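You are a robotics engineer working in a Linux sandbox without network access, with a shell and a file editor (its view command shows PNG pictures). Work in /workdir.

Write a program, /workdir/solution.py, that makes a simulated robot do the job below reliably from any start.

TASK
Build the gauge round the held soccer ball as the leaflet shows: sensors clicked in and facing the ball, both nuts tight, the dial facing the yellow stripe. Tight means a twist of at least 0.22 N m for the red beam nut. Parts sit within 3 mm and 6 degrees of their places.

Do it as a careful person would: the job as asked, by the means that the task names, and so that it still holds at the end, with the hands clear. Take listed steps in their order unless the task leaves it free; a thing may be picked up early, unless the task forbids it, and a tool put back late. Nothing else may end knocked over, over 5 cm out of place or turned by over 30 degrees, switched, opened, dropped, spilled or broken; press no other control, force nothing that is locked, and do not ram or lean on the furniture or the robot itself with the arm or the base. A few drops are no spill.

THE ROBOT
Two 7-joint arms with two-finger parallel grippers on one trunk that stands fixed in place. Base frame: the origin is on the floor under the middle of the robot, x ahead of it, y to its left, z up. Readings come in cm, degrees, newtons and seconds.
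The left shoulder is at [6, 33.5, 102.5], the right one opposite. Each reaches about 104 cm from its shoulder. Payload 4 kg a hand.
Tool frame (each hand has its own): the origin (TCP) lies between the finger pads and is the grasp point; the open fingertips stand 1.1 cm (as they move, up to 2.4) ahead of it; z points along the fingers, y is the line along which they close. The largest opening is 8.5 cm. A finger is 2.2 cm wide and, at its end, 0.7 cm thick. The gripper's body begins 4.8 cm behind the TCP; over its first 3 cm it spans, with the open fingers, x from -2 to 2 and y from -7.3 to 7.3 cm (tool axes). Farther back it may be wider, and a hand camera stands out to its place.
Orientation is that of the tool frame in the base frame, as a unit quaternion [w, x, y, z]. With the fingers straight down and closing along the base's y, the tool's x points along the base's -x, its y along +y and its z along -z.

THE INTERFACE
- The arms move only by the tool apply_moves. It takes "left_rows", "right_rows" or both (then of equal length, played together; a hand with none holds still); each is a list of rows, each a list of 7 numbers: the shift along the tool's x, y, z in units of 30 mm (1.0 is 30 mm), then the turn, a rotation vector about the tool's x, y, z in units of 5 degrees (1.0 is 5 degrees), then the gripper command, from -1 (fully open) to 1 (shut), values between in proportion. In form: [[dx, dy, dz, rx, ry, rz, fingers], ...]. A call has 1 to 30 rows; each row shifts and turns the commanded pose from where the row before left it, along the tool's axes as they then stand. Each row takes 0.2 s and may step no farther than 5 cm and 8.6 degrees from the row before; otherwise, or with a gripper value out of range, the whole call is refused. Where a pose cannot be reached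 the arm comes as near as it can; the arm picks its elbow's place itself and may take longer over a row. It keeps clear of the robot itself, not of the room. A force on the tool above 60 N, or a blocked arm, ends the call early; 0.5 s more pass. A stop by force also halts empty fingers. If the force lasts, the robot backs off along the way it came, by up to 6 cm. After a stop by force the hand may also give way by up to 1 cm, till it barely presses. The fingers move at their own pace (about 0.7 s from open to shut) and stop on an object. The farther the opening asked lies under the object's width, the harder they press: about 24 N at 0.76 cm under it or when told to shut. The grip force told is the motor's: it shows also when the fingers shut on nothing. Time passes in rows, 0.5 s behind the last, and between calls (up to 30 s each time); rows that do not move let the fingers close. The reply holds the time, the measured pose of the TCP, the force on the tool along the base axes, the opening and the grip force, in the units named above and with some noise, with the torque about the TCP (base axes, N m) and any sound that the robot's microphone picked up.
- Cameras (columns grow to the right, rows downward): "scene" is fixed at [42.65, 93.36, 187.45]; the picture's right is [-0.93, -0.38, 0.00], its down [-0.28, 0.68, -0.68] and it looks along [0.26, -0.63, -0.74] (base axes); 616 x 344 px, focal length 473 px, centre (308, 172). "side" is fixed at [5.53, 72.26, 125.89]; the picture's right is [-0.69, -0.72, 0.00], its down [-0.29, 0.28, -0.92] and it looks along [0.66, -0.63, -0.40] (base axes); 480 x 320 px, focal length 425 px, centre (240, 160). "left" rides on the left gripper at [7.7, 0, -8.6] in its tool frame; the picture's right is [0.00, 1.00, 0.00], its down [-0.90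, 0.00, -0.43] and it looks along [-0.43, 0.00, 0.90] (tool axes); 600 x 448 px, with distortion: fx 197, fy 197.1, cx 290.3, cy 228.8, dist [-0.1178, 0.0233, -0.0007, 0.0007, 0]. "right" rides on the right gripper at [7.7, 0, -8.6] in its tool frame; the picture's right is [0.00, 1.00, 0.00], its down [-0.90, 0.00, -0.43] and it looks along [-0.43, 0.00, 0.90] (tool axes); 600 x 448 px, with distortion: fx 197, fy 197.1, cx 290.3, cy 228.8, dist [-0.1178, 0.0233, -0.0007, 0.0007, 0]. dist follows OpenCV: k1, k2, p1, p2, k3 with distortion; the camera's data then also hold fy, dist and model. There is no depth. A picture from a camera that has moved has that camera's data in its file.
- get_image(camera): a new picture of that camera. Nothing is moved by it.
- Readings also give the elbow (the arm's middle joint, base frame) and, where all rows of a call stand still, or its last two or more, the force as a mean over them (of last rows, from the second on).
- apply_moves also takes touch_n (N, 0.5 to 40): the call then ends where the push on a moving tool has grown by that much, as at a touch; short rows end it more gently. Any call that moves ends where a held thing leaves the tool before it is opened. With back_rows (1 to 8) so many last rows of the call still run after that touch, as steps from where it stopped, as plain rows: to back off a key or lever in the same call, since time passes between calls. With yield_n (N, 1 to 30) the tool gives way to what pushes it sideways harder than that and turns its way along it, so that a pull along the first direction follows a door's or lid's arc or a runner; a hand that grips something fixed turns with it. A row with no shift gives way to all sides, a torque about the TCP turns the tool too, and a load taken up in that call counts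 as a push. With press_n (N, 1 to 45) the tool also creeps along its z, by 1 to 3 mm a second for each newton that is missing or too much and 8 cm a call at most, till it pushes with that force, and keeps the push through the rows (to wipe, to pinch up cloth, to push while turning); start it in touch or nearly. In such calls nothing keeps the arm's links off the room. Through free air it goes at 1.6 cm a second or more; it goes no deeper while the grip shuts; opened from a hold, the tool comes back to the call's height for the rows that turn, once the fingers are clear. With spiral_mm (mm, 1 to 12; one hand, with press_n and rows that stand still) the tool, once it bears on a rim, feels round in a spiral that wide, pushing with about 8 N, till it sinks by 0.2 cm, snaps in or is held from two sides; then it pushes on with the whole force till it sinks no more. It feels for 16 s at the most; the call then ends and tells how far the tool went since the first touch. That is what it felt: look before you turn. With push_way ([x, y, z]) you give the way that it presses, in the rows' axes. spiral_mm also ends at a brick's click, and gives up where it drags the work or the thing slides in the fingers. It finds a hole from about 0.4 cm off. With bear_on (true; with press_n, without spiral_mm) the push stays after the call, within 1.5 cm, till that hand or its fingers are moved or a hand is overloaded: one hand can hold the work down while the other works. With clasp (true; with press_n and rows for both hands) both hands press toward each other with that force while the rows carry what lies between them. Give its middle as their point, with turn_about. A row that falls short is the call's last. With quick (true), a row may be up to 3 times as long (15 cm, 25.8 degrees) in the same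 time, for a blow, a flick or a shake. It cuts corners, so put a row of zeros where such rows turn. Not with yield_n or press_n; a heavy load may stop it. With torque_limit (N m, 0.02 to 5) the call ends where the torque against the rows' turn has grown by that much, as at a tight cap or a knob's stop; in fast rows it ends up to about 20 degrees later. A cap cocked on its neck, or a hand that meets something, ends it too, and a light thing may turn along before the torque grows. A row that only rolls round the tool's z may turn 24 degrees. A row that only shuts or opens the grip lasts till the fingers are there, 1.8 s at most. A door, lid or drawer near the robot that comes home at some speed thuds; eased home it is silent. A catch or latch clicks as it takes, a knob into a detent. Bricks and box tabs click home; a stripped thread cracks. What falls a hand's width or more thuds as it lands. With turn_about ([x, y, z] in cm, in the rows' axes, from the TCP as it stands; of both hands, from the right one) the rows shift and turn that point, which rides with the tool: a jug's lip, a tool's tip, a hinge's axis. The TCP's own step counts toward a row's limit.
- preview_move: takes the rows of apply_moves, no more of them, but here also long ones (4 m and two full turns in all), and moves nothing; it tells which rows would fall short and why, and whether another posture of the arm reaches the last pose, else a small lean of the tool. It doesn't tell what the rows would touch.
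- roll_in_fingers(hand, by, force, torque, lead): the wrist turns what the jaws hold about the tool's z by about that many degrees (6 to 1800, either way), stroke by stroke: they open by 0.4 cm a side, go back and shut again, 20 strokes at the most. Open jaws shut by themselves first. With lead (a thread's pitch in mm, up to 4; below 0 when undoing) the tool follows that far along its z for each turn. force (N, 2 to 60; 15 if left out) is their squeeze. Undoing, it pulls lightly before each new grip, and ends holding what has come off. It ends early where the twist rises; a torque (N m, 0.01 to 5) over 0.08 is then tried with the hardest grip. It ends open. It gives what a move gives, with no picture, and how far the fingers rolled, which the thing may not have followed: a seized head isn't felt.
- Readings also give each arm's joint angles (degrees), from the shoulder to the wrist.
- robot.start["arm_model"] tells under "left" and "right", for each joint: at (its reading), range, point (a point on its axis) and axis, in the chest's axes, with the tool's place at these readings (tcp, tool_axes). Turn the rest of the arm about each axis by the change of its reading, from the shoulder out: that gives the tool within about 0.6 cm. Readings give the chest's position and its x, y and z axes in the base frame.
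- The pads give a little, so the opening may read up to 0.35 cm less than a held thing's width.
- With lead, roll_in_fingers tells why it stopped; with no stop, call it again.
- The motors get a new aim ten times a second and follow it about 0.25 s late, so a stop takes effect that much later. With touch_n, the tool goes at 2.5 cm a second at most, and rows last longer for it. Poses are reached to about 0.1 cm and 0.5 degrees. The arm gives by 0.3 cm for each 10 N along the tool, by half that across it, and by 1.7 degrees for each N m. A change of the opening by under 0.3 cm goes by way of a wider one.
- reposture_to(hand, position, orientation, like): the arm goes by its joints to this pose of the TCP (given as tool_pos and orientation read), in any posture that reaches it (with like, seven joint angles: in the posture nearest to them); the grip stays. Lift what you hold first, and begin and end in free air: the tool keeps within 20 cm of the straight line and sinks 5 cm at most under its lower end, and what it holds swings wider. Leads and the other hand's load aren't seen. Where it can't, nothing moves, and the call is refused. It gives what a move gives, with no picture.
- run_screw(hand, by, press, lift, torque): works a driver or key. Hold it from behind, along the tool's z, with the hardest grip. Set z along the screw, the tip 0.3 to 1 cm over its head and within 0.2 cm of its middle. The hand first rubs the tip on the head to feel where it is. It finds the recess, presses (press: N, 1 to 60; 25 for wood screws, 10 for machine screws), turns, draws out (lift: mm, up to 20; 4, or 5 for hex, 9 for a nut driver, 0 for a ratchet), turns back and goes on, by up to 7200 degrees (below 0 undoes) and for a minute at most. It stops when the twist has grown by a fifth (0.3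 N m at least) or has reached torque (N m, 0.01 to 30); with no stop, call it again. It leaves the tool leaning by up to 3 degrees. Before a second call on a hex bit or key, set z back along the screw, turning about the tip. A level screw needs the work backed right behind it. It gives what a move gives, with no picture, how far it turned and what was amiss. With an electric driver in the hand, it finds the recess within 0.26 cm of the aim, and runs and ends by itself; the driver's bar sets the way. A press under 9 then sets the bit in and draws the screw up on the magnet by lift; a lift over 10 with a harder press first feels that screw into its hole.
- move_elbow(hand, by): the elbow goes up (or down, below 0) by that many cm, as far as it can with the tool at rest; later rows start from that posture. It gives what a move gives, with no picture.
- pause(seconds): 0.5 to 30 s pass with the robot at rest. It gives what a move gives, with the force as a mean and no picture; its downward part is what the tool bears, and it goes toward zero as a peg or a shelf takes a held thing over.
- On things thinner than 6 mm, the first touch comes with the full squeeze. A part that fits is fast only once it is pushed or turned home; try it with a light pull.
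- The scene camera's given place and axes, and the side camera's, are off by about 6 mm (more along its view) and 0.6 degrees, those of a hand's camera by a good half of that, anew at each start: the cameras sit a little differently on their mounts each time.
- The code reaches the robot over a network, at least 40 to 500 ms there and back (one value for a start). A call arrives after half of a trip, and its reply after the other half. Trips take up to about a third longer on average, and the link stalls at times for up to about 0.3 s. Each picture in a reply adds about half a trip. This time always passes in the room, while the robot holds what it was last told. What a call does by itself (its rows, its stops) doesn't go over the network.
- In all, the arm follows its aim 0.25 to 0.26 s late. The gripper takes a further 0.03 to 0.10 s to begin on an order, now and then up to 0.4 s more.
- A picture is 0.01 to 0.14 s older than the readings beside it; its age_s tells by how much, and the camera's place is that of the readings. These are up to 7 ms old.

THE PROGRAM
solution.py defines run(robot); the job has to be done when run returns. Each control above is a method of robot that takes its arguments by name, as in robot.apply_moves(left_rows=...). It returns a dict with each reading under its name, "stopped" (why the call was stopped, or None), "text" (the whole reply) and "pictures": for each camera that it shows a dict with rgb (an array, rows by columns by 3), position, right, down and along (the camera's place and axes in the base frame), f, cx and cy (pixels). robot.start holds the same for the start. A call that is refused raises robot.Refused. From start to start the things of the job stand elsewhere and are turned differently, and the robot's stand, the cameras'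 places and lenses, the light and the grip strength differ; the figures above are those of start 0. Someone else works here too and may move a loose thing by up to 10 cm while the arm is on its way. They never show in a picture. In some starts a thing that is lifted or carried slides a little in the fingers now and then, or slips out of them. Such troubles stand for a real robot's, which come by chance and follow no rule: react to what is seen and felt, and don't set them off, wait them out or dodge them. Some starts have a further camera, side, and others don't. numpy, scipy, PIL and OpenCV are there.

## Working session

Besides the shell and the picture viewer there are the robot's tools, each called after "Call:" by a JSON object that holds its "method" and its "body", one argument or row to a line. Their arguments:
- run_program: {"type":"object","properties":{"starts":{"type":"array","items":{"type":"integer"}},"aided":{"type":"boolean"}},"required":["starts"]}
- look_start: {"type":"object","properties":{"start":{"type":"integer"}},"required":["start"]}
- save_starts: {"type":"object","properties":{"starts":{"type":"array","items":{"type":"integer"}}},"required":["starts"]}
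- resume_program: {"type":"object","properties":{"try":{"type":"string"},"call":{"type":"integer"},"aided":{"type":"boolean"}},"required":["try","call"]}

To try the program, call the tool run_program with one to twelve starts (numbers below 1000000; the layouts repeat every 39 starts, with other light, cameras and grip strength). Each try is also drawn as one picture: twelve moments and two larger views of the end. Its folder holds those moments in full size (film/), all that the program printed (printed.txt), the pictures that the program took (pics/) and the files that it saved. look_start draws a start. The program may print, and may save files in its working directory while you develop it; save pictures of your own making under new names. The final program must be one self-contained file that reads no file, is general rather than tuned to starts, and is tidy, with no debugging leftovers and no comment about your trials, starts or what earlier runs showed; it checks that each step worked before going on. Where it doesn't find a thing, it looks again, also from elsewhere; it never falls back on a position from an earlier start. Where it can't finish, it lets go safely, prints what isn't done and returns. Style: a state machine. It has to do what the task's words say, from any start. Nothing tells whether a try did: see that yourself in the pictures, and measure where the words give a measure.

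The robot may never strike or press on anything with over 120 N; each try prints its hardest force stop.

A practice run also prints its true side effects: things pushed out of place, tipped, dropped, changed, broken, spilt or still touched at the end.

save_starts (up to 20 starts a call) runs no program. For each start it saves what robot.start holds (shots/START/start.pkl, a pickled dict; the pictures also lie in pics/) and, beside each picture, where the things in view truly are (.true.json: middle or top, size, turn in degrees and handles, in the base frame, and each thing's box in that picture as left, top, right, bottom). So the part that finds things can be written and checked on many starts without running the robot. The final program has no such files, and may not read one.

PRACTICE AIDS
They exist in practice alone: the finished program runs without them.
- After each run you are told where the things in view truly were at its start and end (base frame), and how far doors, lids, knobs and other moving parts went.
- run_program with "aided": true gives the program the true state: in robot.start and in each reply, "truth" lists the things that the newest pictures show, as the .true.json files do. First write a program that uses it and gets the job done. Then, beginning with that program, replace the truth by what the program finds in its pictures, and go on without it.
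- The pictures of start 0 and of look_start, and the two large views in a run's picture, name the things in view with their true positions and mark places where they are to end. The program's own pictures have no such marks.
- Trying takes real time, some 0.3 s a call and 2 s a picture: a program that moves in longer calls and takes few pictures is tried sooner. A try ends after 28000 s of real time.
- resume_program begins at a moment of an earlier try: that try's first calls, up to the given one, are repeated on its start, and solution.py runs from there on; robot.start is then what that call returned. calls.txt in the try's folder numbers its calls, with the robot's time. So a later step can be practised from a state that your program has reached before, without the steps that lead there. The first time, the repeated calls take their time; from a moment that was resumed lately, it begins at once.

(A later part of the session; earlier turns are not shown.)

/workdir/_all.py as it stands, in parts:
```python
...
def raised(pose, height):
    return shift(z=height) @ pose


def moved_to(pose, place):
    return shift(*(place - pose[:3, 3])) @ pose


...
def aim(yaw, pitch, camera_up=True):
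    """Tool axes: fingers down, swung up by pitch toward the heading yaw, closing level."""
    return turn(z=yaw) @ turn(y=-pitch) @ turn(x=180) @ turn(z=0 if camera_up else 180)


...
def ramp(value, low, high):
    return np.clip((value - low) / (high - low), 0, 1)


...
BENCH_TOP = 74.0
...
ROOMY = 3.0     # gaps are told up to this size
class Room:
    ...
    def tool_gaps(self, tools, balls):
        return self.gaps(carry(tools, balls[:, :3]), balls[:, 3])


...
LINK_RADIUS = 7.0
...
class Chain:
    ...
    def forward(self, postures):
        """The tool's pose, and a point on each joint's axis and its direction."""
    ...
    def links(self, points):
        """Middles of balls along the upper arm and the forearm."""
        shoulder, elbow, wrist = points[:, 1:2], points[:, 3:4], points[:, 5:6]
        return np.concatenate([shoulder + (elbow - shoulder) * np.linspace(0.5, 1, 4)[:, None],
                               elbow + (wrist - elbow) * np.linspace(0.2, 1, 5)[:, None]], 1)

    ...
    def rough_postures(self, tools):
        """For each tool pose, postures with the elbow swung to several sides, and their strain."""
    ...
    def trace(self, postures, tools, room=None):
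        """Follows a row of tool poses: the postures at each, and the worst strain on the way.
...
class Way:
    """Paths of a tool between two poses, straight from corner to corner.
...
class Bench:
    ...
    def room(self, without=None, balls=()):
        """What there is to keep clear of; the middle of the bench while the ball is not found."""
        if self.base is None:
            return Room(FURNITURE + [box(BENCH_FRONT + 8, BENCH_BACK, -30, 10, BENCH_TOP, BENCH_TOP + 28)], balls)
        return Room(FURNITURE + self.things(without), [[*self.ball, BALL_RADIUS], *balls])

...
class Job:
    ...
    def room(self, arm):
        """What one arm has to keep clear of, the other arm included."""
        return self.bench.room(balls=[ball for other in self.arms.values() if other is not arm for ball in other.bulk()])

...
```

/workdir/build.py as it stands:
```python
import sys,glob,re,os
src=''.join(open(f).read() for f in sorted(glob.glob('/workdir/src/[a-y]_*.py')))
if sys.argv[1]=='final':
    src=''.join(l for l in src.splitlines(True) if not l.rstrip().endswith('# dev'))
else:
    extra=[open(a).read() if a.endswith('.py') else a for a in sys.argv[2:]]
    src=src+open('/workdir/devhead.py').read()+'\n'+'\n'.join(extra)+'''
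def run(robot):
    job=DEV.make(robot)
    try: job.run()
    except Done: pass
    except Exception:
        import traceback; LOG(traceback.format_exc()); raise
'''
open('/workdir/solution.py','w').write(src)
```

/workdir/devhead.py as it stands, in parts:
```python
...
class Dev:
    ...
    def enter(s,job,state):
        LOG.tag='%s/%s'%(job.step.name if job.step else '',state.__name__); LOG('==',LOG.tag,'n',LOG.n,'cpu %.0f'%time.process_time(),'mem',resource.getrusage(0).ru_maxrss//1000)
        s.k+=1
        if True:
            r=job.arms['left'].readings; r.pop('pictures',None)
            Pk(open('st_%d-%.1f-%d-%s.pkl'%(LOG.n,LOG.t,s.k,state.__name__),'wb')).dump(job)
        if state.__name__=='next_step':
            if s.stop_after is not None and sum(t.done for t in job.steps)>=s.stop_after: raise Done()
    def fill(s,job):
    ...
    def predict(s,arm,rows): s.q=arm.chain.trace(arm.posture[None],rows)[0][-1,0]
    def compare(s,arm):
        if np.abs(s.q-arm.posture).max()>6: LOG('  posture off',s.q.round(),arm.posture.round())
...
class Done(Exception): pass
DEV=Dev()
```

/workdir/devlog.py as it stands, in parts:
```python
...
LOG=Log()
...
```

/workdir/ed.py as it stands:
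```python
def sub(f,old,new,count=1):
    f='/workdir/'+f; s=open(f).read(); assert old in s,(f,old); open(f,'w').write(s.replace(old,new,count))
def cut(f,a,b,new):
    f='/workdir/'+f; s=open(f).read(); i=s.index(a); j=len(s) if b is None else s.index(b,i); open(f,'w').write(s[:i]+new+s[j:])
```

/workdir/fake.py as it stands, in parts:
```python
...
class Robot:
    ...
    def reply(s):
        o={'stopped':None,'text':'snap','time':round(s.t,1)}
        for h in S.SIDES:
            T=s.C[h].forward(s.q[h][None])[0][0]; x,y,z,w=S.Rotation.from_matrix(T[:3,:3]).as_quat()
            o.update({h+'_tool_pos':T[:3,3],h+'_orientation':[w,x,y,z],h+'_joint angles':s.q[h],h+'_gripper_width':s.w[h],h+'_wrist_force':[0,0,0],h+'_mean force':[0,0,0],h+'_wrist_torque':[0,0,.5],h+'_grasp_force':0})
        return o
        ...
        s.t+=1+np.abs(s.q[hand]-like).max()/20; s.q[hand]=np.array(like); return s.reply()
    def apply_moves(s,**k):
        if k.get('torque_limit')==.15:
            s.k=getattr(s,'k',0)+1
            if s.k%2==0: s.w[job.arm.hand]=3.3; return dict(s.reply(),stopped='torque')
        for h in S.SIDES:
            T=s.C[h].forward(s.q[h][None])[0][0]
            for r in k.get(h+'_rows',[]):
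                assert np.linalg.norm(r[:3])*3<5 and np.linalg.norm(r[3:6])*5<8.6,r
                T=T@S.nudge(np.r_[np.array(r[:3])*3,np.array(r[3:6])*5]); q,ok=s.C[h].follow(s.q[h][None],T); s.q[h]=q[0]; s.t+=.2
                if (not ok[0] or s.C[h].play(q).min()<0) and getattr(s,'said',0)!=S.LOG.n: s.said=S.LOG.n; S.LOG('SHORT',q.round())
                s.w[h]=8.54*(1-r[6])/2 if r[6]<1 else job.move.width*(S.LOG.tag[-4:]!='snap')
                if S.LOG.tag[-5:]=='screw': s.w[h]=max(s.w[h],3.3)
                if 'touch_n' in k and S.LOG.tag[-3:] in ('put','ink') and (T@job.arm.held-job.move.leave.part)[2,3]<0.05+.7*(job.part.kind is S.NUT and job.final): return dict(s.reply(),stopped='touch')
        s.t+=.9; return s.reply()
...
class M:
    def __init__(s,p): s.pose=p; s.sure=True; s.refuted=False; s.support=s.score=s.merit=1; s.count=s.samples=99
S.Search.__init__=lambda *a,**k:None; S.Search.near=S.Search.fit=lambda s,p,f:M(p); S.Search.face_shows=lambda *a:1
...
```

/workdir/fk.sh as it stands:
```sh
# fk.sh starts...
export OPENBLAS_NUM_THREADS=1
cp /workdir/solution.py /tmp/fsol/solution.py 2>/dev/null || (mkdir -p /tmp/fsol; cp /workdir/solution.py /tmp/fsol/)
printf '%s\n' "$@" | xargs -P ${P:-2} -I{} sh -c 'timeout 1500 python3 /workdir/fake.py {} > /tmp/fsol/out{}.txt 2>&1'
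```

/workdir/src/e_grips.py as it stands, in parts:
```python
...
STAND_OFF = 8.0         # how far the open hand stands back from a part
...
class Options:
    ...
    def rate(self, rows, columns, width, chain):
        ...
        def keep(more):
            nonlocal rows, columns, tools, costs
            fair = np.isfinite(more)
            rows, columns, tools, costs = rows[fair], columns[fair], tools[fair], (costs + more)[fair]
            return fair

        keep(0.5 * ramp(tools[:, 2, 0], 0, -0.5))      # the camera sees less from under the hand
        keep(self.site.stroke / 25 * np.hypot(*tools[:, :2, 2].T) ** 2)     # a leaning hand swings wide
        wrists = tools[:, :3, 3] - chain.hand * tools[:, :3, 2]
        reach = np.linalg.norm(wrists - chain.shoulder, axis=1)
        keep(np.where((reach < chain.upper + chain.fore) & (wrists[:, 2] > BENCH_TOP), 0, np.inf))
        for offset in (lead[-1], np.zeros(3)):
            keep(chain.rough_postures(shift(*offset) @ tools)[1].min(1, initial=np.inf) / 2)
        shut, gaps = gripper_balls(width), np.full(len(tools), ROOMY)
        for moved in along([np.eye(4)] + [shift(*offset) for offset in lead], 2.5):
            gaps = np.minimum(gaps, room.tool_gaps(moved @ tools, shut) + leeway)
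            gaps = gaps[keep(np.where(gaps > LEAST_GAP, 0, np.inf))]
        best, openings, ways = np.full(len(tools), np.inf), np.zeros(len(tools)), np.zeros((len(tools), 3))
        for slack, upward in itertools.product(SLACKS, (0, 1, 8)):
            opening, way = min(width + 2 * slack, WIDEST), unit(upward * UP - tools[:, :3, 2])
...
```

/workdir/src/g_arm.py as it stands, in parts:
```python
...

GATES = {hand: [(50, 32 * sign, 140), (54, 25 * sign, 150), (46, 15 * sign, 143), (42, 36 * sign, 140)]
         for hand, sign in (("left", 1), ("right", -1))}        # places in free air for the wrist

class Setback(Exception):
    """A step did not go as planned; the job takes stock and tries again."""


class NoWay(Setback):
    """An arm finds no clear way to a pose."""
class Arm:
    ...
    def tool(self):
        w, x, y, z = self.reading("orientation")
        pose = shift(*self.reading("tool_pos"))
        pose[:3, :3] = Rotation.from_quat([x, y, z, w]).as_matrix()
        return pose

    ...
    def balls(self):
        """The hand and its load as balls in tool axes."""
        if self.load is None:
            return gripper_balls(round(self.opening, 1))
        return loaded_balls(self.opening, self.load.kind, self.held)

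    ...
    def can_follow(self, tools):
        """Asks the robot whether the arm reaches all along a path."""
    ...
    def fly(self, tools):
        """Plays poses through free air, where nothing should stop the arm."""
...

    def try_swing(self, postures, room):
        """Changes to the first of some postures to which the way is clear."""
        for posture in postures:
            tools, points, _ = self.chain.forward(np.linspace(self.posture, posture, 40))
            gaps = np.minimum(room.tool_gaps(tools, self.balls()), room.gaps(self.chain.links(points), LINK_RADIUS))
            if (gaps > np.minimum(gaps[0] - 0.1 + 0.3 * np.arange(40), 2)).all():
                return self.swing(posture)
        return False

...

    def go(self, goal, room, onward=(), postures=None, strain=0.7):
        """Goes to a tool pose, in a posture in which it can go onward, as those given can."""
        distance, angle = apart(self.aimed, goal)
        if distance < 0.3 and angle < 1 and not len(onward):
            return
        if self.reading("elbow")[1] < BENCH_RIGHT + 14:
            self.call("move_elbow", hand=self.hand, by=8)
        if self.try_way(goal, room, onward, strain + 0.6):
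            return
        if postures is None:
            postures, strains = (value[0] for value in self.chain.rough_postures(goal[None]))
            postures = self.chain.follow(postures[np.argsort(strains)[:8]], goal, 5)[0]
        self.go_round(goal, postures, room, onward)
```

```bash
cd /workdir && sed -i "s/s.pose=p; s.sure=True;/s.pose=p; s.sure=s.likely=True;/; s/h+'_grasp_force':0})/h+'_grasp_force':0,h+'_elbow':s.C[h].forward(s.q[h][None])[1][0,3]})/; s/    def apply_moves(s,\*\*k):/    def move_elbow(s,**k): return s.reply()\n    def apply_moves(s,**k):/" fake.py && cat > fr.sh <<'EOF'
for i in "$@"; do echo "--- $i: $(tail -2 /tmp/fsol/out$i.txt | tr '\n' ' ') repos $(grep -c ' repos' /tmp/f_start$i/log.txt) $(grep 'robot time' /tmp/f_start$i/log.txt)"; grep -h "^plan\|SETB\|SHORT" /tmp/f_start$i/log.txt | awk '/SETB|SHORT|False/{print;f=1;next} f||$6>0.9{print} {f=0}' | cut -c1-170; done
EOF
time sh fk.sh 1 2 3 4; sh fr.sh 1 2 3 4
```

```text
--- 1: bush: the right arm finds no way to its next place The gauge is built.  repos 18 robot time 761.45 cpu 299.37
SETBACK the right arm finds no way to its next place
plan True 0 right 6.00 0.69 p[ 70.2 -42.9  80.8] yaw88 pitch40 camdown 5.80 -> p[ 70.5 -27.3  87. ] yaw-0 pitch40 camdown 5.80
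SETBACK the right arm finds no way to its next place
plan False 0 right 5.22 0.00 p[ 70.2 -41.7  79.4] yaw88 pitch20 camup 5.80 -> p[ 58.  -19.2  79.4] yaw90 pitch20 camup 5.80
plan True 0 left 3.23 0.59 p[ 57.5 -19.   77. ] yaw-0 pitch90 camup 5.80 -> p[ 71.4 -27.3  83.2] yaw-0 pitch90 camup 5.80
SETBACK the left arm finds no way to its next place
plan True 0 left 2.99 0.08 p[ 57.1 -19.   77.2] yaw-0 pitch80 camup 5.80 -> p[ 70.9 -27.3  83.4] yaw-0 pitch80 camup 5.80
SETBACK the left arm finds no way to its next place
plan True 0 right 3.47 0.28 p[ 58.  -19.6  79.2] yaw90 pitch60 camup 5.80 -> p[ 71.2 -27.3  85.4] yaw-0 pitch60 camup 5.80
SETBACK the right arm finds no way to its next place
plan True 0 right 4.12 0.23 p[ 58.  -21.1  80.3] yaw90 pitch50 camup 5.80 -> p[ 69.8 -27.3  86.5] yaw-0 pitch50 camup 5.80
plan False 0 right 7.90 0.00 p[ 84.2 -35.   81.8] yaw-13 pitch20 camup 5.80 -> p[57.8  2.  81.8] yaw-0 pitch20 camup 5.80
plan True 0 right 2.69 0.00 p[57.5  2.  77. ] yaw-0 pitch90 camup 5.80 -> p[71.4  7.7 83.2] yaw-0 pitch90 camup 5.80
SETBACK the right arm finds no way to its next place
plan True 0 left 2.71 0.00 p[57.5  2.  77. ] yaw-0 pitch90 camup 5.80 -> p[71.4  7.7 83.2] yaw0 pitch90 camup 5.80
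SETBACK the left arm finds no way to its next place
plan True 0 right 2.84 0.00 p[57.1  2.  77.2] yaw-0 pitch80 camup 5.80 -> p[70.9  7.7 83.4] yaw-0 pitch80 camup 5.80
SETBACK the right arm finds no way to its next place
plan True 0 left 3.30 0.09 p[57.1  2.  77.2] yaw-0 pitch80 camup 5.80 -> p[71.8  8.6 83.4] yaw-90 pitch80 camup 5.80
SETBACK the left arm finds no way to its next place
plan False 0 left 4.81 0.00 p[58.   2.  78.5] yaw180 pitch0 camup 5.80 -> p[58.  16.  78.5] yaw-90 pitch0 camup 5.80
plan True 0 right 2.81 0.00 p[57.5 16.  77.4] yaw-0 pitch90 camup 5.80 -> p[71.4  7.7 83.6] yaw-0 pitch90 camup 5.80
SETBACK the right arm finds no way to its next place
plan True 0 right 2.98 0.00 p[57.2 16.  77.8] yaw-0 pitch80 camup 5.80 -> p[71.   7.7 84. ] yaw-0 pitch80 camup 5.80
SETBACK the right arm finds no way to its next place
plan True 0 left 3.13 0.31 p[58.  16.6 79.2] yaw-90 pitch60 camup 5.80 -> p[71.2  7.7 85.4] yaw-0 pitch60 camup 5.80
plan False 0 right 8.61 0.04 p[ 69.6 -52.3  77.2] yaw-102 pitch20 camup 6.20 -> p[ 57.1 -20.6  77.2] yaw60 pitch20 camup 6.20
plan True 0 right 4.85 1.42 p[ 57.1 -20.6  76.5] yaw60 pitch60 camup 6.20 -> p[ 71.8 -27.7  88.7] yaw90 pitch60 camup 6.20
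plan False 0 right 7.24 0.00 p[ 64.2 -35.8  77.4] yaw90 pitch10 camup 4.80 -> p[58.   3.3 77.4] yaw90 pitch10 camup 6.20
SETBACK the right arm finds no way to its next place
plan False 0 right 7.53 0.00 p[ 64.2 -35.3  76.9] yaw-90 pitch10 camup 4.80 -> p[58.   3.7 76.9] yaw-90 pitch10 camup 6.20
plan True 0 left 2.73 0.01 p[58.   4.1 76.8] yaw-90 pitch60 camup 6.20 -> p[71.8  8.3 89. ] yaw-90 pitch60 camup 6.20
SETBACK the left arm finds no way to its next place
plan True 0 left 5.43 0.46 p[53.6 -8.4 76.6] yaw14 pitch90 camup 4.40 -> p[ 70.   -9.8 106.3] yaw-0 pitch90 camup 4.40
SETBACK the left arm finds no way to its next place
plan True 0 right 5.39 0.52 p[53.6 -8.  76.6] yaw-1 pitch90 camup 4.40 -> p[ 70.   -9.8 106.3] yaw-0 pitch90 camup 4.40
SETBACK the right arm finds no way to its next place
plan True 0 right 5.49 0.00 p[54.1 -6.7 76.6] yaw-46 pitch90 camup 4.40 -> p[ 70.1  -9.3 106.3] yaw-15 pitch90 camup 4.40
--- 2: bush: the right arm finds no way to its next place Not done: bush, dial  repos 12 robot time 631.86 cpu 263.78
plan False 0 right 11.09 0.94 p[ 87.6 -32.1  81.9] yaw-6 pitch20 camdown 5.80 -> p[ 57.9 -19.   81.9] yaw0 pitch20 camdown 5.80
plan True 0 left 3.27 0.08 p[ 57.5 -19.   77. ] yaw-0 pitch90 camup 5.80 -> p[71.4  7.7 83.2] yaw-0 pitch90 camup 5.80
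SETBACK the left arm finds no way to its next place
plan True 0 left 3.42 0.00 p[ 57.1 -19.   77.2] yaw-0 pitch80 camup 5.80 -> p[70.9  7.7 83.4] yaw-0 pitch80 camup 5.80
SETBACK the left arm finds no way to its next place
plan True 0 right 3.71 0.29 p[ 58.  -19.6  79.2] yaw90 pitch60 camup 5.80 -> p[71.2  7.7 85.4] yaw-0 pitch60 camup 5.80
plan False 0 right 8.20 0.00 p[ 67.9 -36.7  77.4] yaw-84 pitch0 camup 6.20 -> p[ 56.8 -25.3  77.4] yaw-30 pitch0 camup 6.20
plan True 0 right 4.77 0.96 p[ 56.4 -25.1  76.7] yaw-30 pitch70 camup 6.20 -> p[ 71.8 -27.7  88.9] yaw90 pitch70 camup 6.20
SETBACK the right arm finds no way to its next place
plan True 0 right 4.96 0.89 p[ 56.3 -25.   77. ] yaw-30 pitch80 camup 6.20 -> p[ 71.8 -27.8  89.2] yaw90 pitch80 camup 6.20
SETBACK the right arm finds no way to its next place
plan True 1 right 5.60 1.03 p[ 56.2 -25.   76.9] yaw-30 pitch90 camup 6.20 -> p[ 71.8 -27.9  89.1] yaw90 pitch90 camup 6.20
SETBACK the right arm finds no way to its next place
plan True 0 right 5.35 1.55 p[ 56.4 -25.1  76.5] yaw-30 pitch60 camup 6.20 -> p[ 71.8 -27.7  88.7] yaw90 pitch60 camup 6.20
plan False 0 right 6.97 0.00 p[ 74.  -51.8  77.2] yaw-80 pitch20 camup 6.20 -> p[ 56.4 -18.1  77.2] yaw-30 pitch20 camup 6.20
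plan True 0 left 3.56 0.24 p[ 56.2 -18.   76.8] yaw-30 pitch60 camup 6.20 -> p[71.8  8.3 89. ] yaw-90 pitch60 camup 6.20
SETBACK the left arm finds no way to its next place
plan True 0 right 5.39 0.08 p[57.6  3.1 76.6] yaw-0 pitch90 camup 4.40 -> p[ 70.   -9.8 106.3] yaw-0 pitch90 camup 4.40
SETBACK the right arm finds no way to its next place
plan True 0 left 5.58 0.00 p[57.9  2.7 76.9] yaw15 pitch80 camup 4.40 -> p[ 70.3  -9.8 106.6] yaw0 pitch80 camup 4.40
SETBACK the left arm finds no way to its next place
plan True 0 left 5.56 0.00 p[57.8  3.1 76.9] yaw0 pitch80 camup 4.40 -> p[ 70.3 -10.2 106.6] yaw15 pitch80 camup 4.40
SETBACK the left arm finds no way to its next place
plan True 0 right 5.63 0.20 p[57.9  2.7 76.9] yaw15 pitch80 camup 4.40 -> p[ 70.3 -10.2 106.6] yaw15 pitch80 camup 4.40
SETBACK the right arm finds no way to its next place
plan True 0 right 5.49 0.02 p[57.8  3.1 76.9] yaw0 pitch80 camup 4.40 -> p[ 70.3  -9.8 106.6] yaw0 pitch80 camup 4.40
SETBACK the right arm finds no way to its next place
plan True 0 left 5.85 0.09 p[57.9  3.5 76.9] yaw-15 pitch80 camup 4.40 -> p[ 70.3 -10.2 106.6] yaw15 pitch80 camup 4.40
SETBACK the left arm finds no way to its next place
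plan True 0 left 5.89 0.10 p[57.6  3.6 76.6] yaw-15 pitch90 camup 4.40 -> p[ 70.   -9.8 106.3] yaw-0 pitch90 camup 4.40
SETBACK the left arm finds no way to its next place
plan True 0 right 5.59 0.02 p[57.9  3.5 76.9] yaw-15 pitch80 camup 4.40 -> p[ 70.3  -9.8 106.6] yaw0 pitch80 camup 4.40
SETBACK the right arm finds no way to its next place
--- 3: left spacer: the right arm finds no way to its next place Not done: left spacer, right carrier, left carrier, right sensor, left sensor, beam, right nut, left nut, bush, dial  repos 4 robot time 232.49 cpu 140.88
SETBACK the right arm finds no way to its next place
plan True 0 right 5.80 0.32 p[ 87.3 -34.6  79. ] yaw59 pitch70 camup 5.80 -> p[71.1  7.7 85.2] yaw0 pitch70 camup 5.80
SETBACK the right arm finds no way to its next place
plan False 0 right 7.16 0.29 p[ 87.5 -34.4  79.4] yaw59 pitch50 camup 5.80 -> p[57.6 -5.  79.4] yaw-0 pitch50 camup 5.80
plan True 0 right 3.01 0.00 p[57.1 -5.  77.2] yaw-0 pitch80 camup 5.80 -> p[70.9  7.7 83.4] yaw-0 pitch80 camup 5.80
SETBACK the right arm finds no way to its next place
plan True 0 left 2.84 0.00 p[57.5 -5.  77. ] yaw-0 pitch90 camup 5.80 -> p[71.4  7.7 83.2] yaw0 pitch90 camup 5.80
SETBACK the left arm finds no way to its next place
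plan True 0 right 2.87 0.12 p[57.5 -5.  77. ] yaw-0 pitch90 camup 5.80 -> p[71.4  7.7 83.2] yaw0 pitch90 camup 5.80
SETBACK the right arm finds no way to its next place
plan True 0 left 2.98 0.14 p[57.1 -5.  77.2] yaw-0 pitch80 camup 5.80 -> p[70.9  7.7 83.4] yaw0 pitch80 camup 5.80
SETBACK the left arm finds no way to its next place
plan False 0 left 4.57 0.00 p[57.6 -5.  79.4] yaw-0 pitch50 camup 5.80 -> p[ 57.6 -12.   79.4] yaw0 pitch50 camup 5.80
plan True 0 left 3.19 0.30 p[ 57.1 -12.   77.2] yaw0 pitch80 camup 5.80 -> p[70.9  7.7 83.4] yaw0 pitch80 camup 5.80
SETBACK the left arm finds no way to its next place
plan True 0 left 3.60 0.32 p[ 57.5 -12.   77. ] yaw0 pitch90 camup 5.80 -> p[71.8  8.2 83.2] yaw-90 pitch90 camup 5.80
SETBACK the left arm finds no way to its next place
plan True 0 right 3.18 0.37 p[ 57.5 -12.   77. ] yaw-0 pitch90 camup 5.80 -> p[71.4  7.7 83.2] yaw-0 pitch90 camup 5.80
SETBACK the right arm finds no way to its next place
--- 4: bush: the right arm finds no way to its next place Not done: bush, dial  repos 9 robot time 576.25 cpu 207.42
plan False 0 right 8.19 0.00 p[ 66.  -36.8  77.4] yaw-84 pitch0 camup 6.20 -> p[ 56.8 -25.3  77.4] yaw-30 pitch0 camup 6.20
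plan True 0 right 4.79 1.01 p[ 56.4 -25.1  76.7] yaw-30 pitch70 camup 6.20 -> p[ 71.8 -27.7  88.9] yaw90 pitch70 camup 6.20
plan False 0 right 6.17 0.00 p[ 64.9 -53.2  77.4] yaw-110 pitch0 camdown 6.20 -> p[58.   3.4 77.4] yaw-90 pitch0 camdown 6.20
plan True 0 left 2.73 0.01 p[58.   4.1 76.8] yaw-90 pitch60 camup 6.20 -> p[71.8  8.3 89. ] yaw-90 pitch60 camup 6.20
SETBACK the right arm finds no way to its next place
plan True 0 left 5.25 0.13 p[56.8 -9.4 76.6] yaw-17 pitch90 camup 4.40 -> p[ 70.1  -9.3 106.3] yaw-15 pitch90 camup 4.40
SETBACK the left arm finds no way to its next place
plan True 0 left 5.27 0.40 p[56.7 -9.8 76.6] yaw-2 pitch90 camup 4.40 -> p[ 70.   -9.8 106.3] yaw-0 pitch90 camup 4.40
SETBACK the left arm finds no way to its next place
plan True 0 left 5.33 0.25 p[ 56.7 -10.3  76.6] yaw13 pitch90 camup 4.40 -> p[ 70.   -9.8 106.3] yaw-0 pitch90 camup 4.40
SETBACK the left arm finds no way to its next place
plan True 0 right 5.40 0.18 p[56.7 -9.8 76.6] yaw-2 pitch90 camup 4.40 -> p[ 70.1  -9.3 106.3] yaw-15 pitch90 camup 4.40
SETBACK the right arm finds no way to its next place
plan True 0 left 5.41 0.00 p[ 57.  -10.3  76.9] yaw13 pitch80 camup 4.40 -> p[ 70.3 -10.2 106.6] yaw15 pitch80 camup 4.40
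SETBACK the left arm finds no way to its next place
plan True 0 left 5.49 0.13 p[56.9 -9.8 76.9] yaw-2 pitch80 camup 4.40 -> p[ 70.3 -10.2 106.6] yaw15 pitch80 camup 4.40
SETBACK the left arm finds no way to its next place
plan True 0 right 5.46 0.02 p[57.  -9.4 76.9] yaw-17 pitch80 camup 4.40 -> p[ 70.3  -9.8 106.6] yaw0 pitch80 camup 4.40
SETBACK the right arm finds no way to its next place
plan True 0 right 5.54 0.01 p[56.9 -9.8 76.9] yaw-2 pitch80 camup 4.40 -> p[ 70.3  -9.8 106.6] yaw0 pitch80 camup 4.40
SETBACK the right arm finds no way to its next place
real	9m15.282s
user	14m52.359s
sys	0m19.802s
```

```bash
cd /workdir && cat > e1.py <<'EOF'
from ed import *
G='src/g_arm.py'
cut(G,"GATES = {","class Setback",'''GATES = np.array(list(itertools.product((38, 46, 54, 62), range(-45, 46, 15), (100, 111, 122))))    # where postures are changed


''')
cut(G,"    def try_swing(","    def go(self",'''    def swings(self, start, ends, room):
        """Postures through which the joints can go from one posture to the first of some others; none if not clear."""
        hub = np.array(self.robot.start["arm_model"][self.hand]["at"])
        for share, end in itertools.product((0, 0.6, 1), ends):
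            middle = (start + end) / 2
            middle[:4] += share * (hub[:4] - middle[:4])
            tools, points, _ = self.chain.forward(np.r_[np.linspace(start, middle, 20), np.linspace(middle, end, 20)])
            gaps = np.minimum(room.tool_gaps(tools, self.balls()), room.gaps(self.chain.links(points), LINK_RADIUS))
            if (gaps > np.minimum(gaps[0] - 0.1 + 0.3 * np.arange(40), 2.5)).all():
                return [middle, end] if share else [end]
        return []

    def gates(self, tool, room):
        """A few poses in free air that point the tool the same way, the nearest first."""
        poses = np.array([moved_to(tool, place) for place in GATES])
        wrists = GATES - self.chain.hand * tool[:3, 2]
        reach = np.linalg.norm(wrists - self.chain.shoulder, axis=1)
        costs = np.linalg.norm(GATES - tool[:3, 3], axis=1) + 4 * np.maximum(np.maximum(46 - reach, reach - 64), 0)
        costs += 3 * np.maximum(26 - wrists[:, 0], 0) + 20 * self.chain.rough_postures(poses)[1].min(1)
        costs[room.tool_gaps(poses, self.balls() + [0, 0, 0, 7]) < ROOMY] = np.inf
        for _ in range(4):
            if np.isfinite(costs.min()):
                yield poses[costs.argmin()]
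                costs[np.linalg.norm(GATES - GATES[costs.argmin()], axis=1) < 16] = np.inf

    def retreats(self, room):
        """Rows that take the hand into free air, and the posture in which they end."""
        if room.tool_gaps(self.aimed[None], self.balls() + [0, 0, 0, 4])[0] >= ROOMY:
            yield [], self.posture
        for gate in (raised(self.aimed, 8), *self.gates(self.aimed, room), next(self.gates(moved_to(aim(0, 10), self.aimed[:3, 3]), room))):
            rows = Way(self.chain, room, self.balls(), self.aimed, gate, self.load is not None).rows()
            if rows is not None:
                trail, strains = self.chain.trace(self.posture[None], rows, room)
                if strains[0] < 4:
                    yield rows, trail[-1, 0]

    def arrivals(self, goal, postures, room, onward):
        """Rows from free air to the goal, and the postures in which to begin them so as to end in one of those given."""
        for gate in self.gates(goal, room):
            rows = Way(self.chain, room, self.balls(), gate, goal).rows()
            if rows is not None:
                trail, strains = self.chain.trace(postures, [*rows[::-1], gate])
                starts = trail[-1, np.isfinite(strains)]
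                if len(starts):
                    costs = self.chain.trace(starts, [gate, *rows, *onward], room)[1] + 0.05 * np.arange(len(starts))
                    costs += np.abs(starts - self.posture).max(1) / 300
                    yield [gate, *rows], starts[np.argsort(costs)[:(costs < costs.min() + 1).sum()]]

    def go_round(self, goal, postures, room, onward):
        """Draws back into free air, changes posture there and comes to the goal in one of the postures."""
        for rows, starts in self.arrivals(goal, postures, room, onward):
            for retreat, posture in self.retreats(room) if len(starts) else ():
                if self.swings(posture, starts, room) and (not len(retreat) or self.can_follow(retreat)):
                    self.fly(retreat)
                    swings = self.swings(self.posture, starts, room)
                    if swings and all(map(self.swing, swings)) and self.can_follow([*rows, *onward]):
                        DEV.predict(self, rows)  # dev
                        self.fly(rows)
                        DEV.compare(self)  # dev
                        return
                    break
        raise NoWay(f"the {self.hand} arm finds no way to its next place")

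''')
sub('src/e_grips.py',"        keep(np.where((reach < chain.upper + chain.fore) & (wrists[:, 2] > BENCH_TOP), 0, np.inf))\n",
"""        cramp = 1.5 * ramp(wrists[:, 0] - STAND_OFF * tools[:, 0, 2], 27, 17)       # the wrist comes near the trunk
        keep(np.where((reach < chain.upper + chain.fore) & (wrists[:, 2] > BENCH_TOP), cramp, np.inf))
""")
EOF
PYTHONPATH=. python3 e1.py && python3 build.py dev; time sh fk.sh 1 2 3 4; sh fr.sh 1 2 3 4
```

```text
--- 1: left carrier: the right arm finds no way to its next place The gauge is built.  repos 15 robot time 697.04 cpu 169.05
SETBACK the right arm finds no way to its next place
plan True 0 right 6.00 0.65 p[ 70.2 -42.9  80.8] yaw88 pitch40 camdown 5.80 -> p[ 70.5 -27.3  87. ] yaw-0 pitch40 camdown 5.80
SETBACK the right arm finds no way to its next place
plan False 0 right 5.69 0.00 p[ 70.2 -41.7  79.4] yaw88 pitch20 camup 5.80 -> p[ 58.  -19.2  79.4] yaw90 pitch20 camup 5.80
plan True 0 right 3.47 0.29 p[ 58.  -19.6  79.2] yaw90 pitch60 camup 5.80 -> p[ 71.2 -27.3  85.4] yaw-0 pitch60 camup 5.80
plan False 0 right 7.93 0.00 p[ 84.2 -35.   81.8] yaw-13 pitch20 camup 5.80 -> p[57.8  2.  81.8] yaw-0 pitch20 camup 5.80
plan True 0 left 2.73 0.06 p[58.   2.6 79.2] yaw-90 pitch60 camup 5.80 -> p[71.8  8.3 85.4] yaw-90 pitch60 camup 5.80
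plan False 0 right 8.61 0.04 p[ 69.6 -52.3  77.2] yaw-102 pitch20 camup 6.20 -> p[ 57.1 -20.6  77.2] yaw60 pitch20 camup 6.20
plan True 0 right 4.85 1.41 p[ 57.1 -20.6  76.5] yaw60 pitch60 camup 6.20 -> p[ 71.8 -27.7  88.7] yaw90 pitch60 camup 6.20
plan False 0 right 7.24 0.00 p[ 64.2 -35.8  77.4] yaw90 pitch10 camup 4.80 -> p[58.   3.3 77.4] yaw90 pitch10 camup 6.20
SETBACK the right arm finds no way to its next place
plan False 0 right 7.53 0.00 p[ 64.2 -35.3  76.9] yaw-90 pitch10 camup 4.80 -> p[58.   3.7 76.9] yaw-90 pitch10 camup 6.20
plan True 0 left 2.73 0.01 p[58.   4.1 76.8] yaw-90 pitch60 camup 6.20 -> p[71.8  8.3 89. ] yaw-90 pitch60 camup 6.20
--- 2: The gauge is built.  repos 12 robot time 659.69 cpu 125.47
plan False 0 right 10.99 0.54 p[ 87.6 -32.1  81.9] yaw-6 pitch20 camdown 5.80 -> p[ 61.9 -26.   81.9] yaw0 pitch20 camdown 5.80
plan True 1 left 3.41 0.02 p[ 61.4 -26.   79.2] yaw-0 pitch60 camup 5.80 -> p[71.2  7.7 85.4] yaw-0 pitch60 camup 5.80
plan False 0 right 8.52 0.05 p[ 74.  -51.8  77.2] yaw-80 pitch20 camup 6.20 -> p[ 57.1 -20.6  77.2] yaw60 pitch20 camup 6.20
plan True 0 right 4.84 1.41 p[ 57.1 -20.6  76.5] yaw60 pitch60 camup 6.20 -> p[ 71.8 -27.7  88.7] yaw90 pitch60 camup 6.20
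plan False 0 right 6.61 0.00 p[ 67.9 -36.7  77.4] yaw-84 pitch0 camup 6.20 -> p[ 56.8 -25.3  77.4] yaw-30 pitch0 camup 6.20
plan True 0 left 3.80 0.24 p[ 56.2 -25.   76.8] yaw-30 pitch60 camup 6.20 -> p[71.8  8.3 89. ] yaw-90 pitch60 camup 6.20
--- 3: left spacer: the right arm finds no way to its next place The gauge is built.  repos 4 robot time 583.77 cpu 133.93
SETBACK the right arm finds no way to its next place
plan True 0 right 5.80 0.32 p[ 87.3 -34.6  79. ] yaw59 pitch70 camup 5.80 -> p[71.1  7.7 85.2] yaw-0 pitch70 camup 5.80
SETBACK the right arm finds no way to its next place
plan False 0 right 7.03 0.25 p[ 87.5 -34.4  79.4] yaw59 pitch50 camup 5.80 -> p[61.6  9.  79.4] yaw0 pitch50 camup 5.80
plan True 0 right 2.45 0.00 p[61.4  9.  79.2] yaw-0 pitch60 camup 5.80 -> p[71.2  7.7 85.4] yaw-0 pitch60 camup 5.80
plan False 0 right 8.92 0.03 p[ 66.3 -47.7  77. ] yaw-90 pitch20 camup 6.20 -> p[ 57.1 -20.6  77. ] yaw60 pitch20 camup 6.20
plan True 0 right 4.87 1.41 p[ 57.1 -20.6  76.5] yaw60 pitch60 camup 6.20 -> p[ 71.8 -27.7  88.7] yaw90 pitch60 camup 6.20
plan False 0 right 6.15 0.11 p[ 67.1 -37.1  77.2] yaw87 pitch30 camup 6.20 -> p[62.  16.8 77.2] yaw90 pitch30 camup 6.20
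plan True 0 left 2.71 0.01 p[62.  18.1 76.8] yaw-90 pitch60 camup 6.20 -> p[71.8  8.3 89. ] yaw-90 pitch60 camup 6.20
--- 4: The gauge is built.  repos 12 robot time 624.53 cpu 112.25
plan False 0 right 8.55 0.10 p[ 66.  -36.8  77.4] yaw-84 pitch0 camup 6.20 -> p[ 58.7 -27.2  77.4] yaw120 pitch0 camup 6.20
plan True 0 right 5.44 1.48 p[ 58.9 -27.6  76.5] yaw120 pitch60 camup 6.20 -> p[ 71.8 -27.7  88.7] yaw90 pitch60 camup 6.20
plan False 0 right 6.17 0.00 p[ 64.9 -53.2  77.4] yaw-110 pitch0 camdown 6.20 -> p[58.   3.4 77.4] yaw-90 pitch0 camdown 6.20
plan True 0 left 2.73 0.01 p[58.   4.1 76.8] yaw-90 pitch60 camup 6.20 -> p[71.8  8.3 89. ] yaw-90 pitch60 camup 6.20
real	4m50.302s
user	8m45.011s
sys	0m16.304s
```

```bash
cd /workdir && cat build.py && python3 - <<'EOF'
from ed import *
sub('devhead.py',"        if state.__name__=='next_step':\n","        s.bad+=state.__name__=='recover'\n        if LOG.t>s.cap or s.bad>12: raise Done()\n        if state.__name__=='next_step':\n")
sub('devhead.py',"    k=0\n","    k=0; bad=0; cap=1750\n")
EOF
python3 build.py dev; tail -12 solution.py; df -h /workdir | tail -1
```

```text
import sys,glob,re,os
src=''.join(open(f).read() for f in sorted(glob.glob('/workdir/src/[a-y]_*.py')))
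if sys.argv[1]=='final':
    src=''.join(l for l in src.splitlines(True) if not l.rstrip().endswith('# dev'))
else:
    extra=[open(a).read() if a.endswith('.py') else a for a in sys.argv[2:]]
    src=src+open('/workdir/devhead.py').read()+'\n'+'\n'.join(extra)+'''
def run(robot):
    job=DEV.make(robot)
    try: job.run()
    except Done: pass
    except Exception:
        import traceback; LOG(traceback.format_exc()); raise
'''
open('/workdir/solution.py','w').write(src)
NAMES=dict(post='profile post',spacer='square spacer',carrier='sensor carrier',beam='gauge beam',bush='gauge bush',nut='red beam nut',sensor='distance sensor',dial='dial gauge')
CENTRE={k:np.array(v,float) for k,v in dict(post=(0,0,15.3),spacer=(0,0,3),carrier=(1.8,0,1.3),beam=(0,0,.8),bush=(0,0,-.2),nut=(0,0,.9),sensor=(0,0,1.1),dial=(0,0,2.3)).items()}
class Done(Exception): pass
DEV=Dev()


def run(robot):
    job=DEV.make(robot)
    try: job.run()
    except Done: pass
    except Exception:
        import traceback; LOG(traceback.format_exc()); raise
/dev/vda        252G   11G   71G  13% /
```

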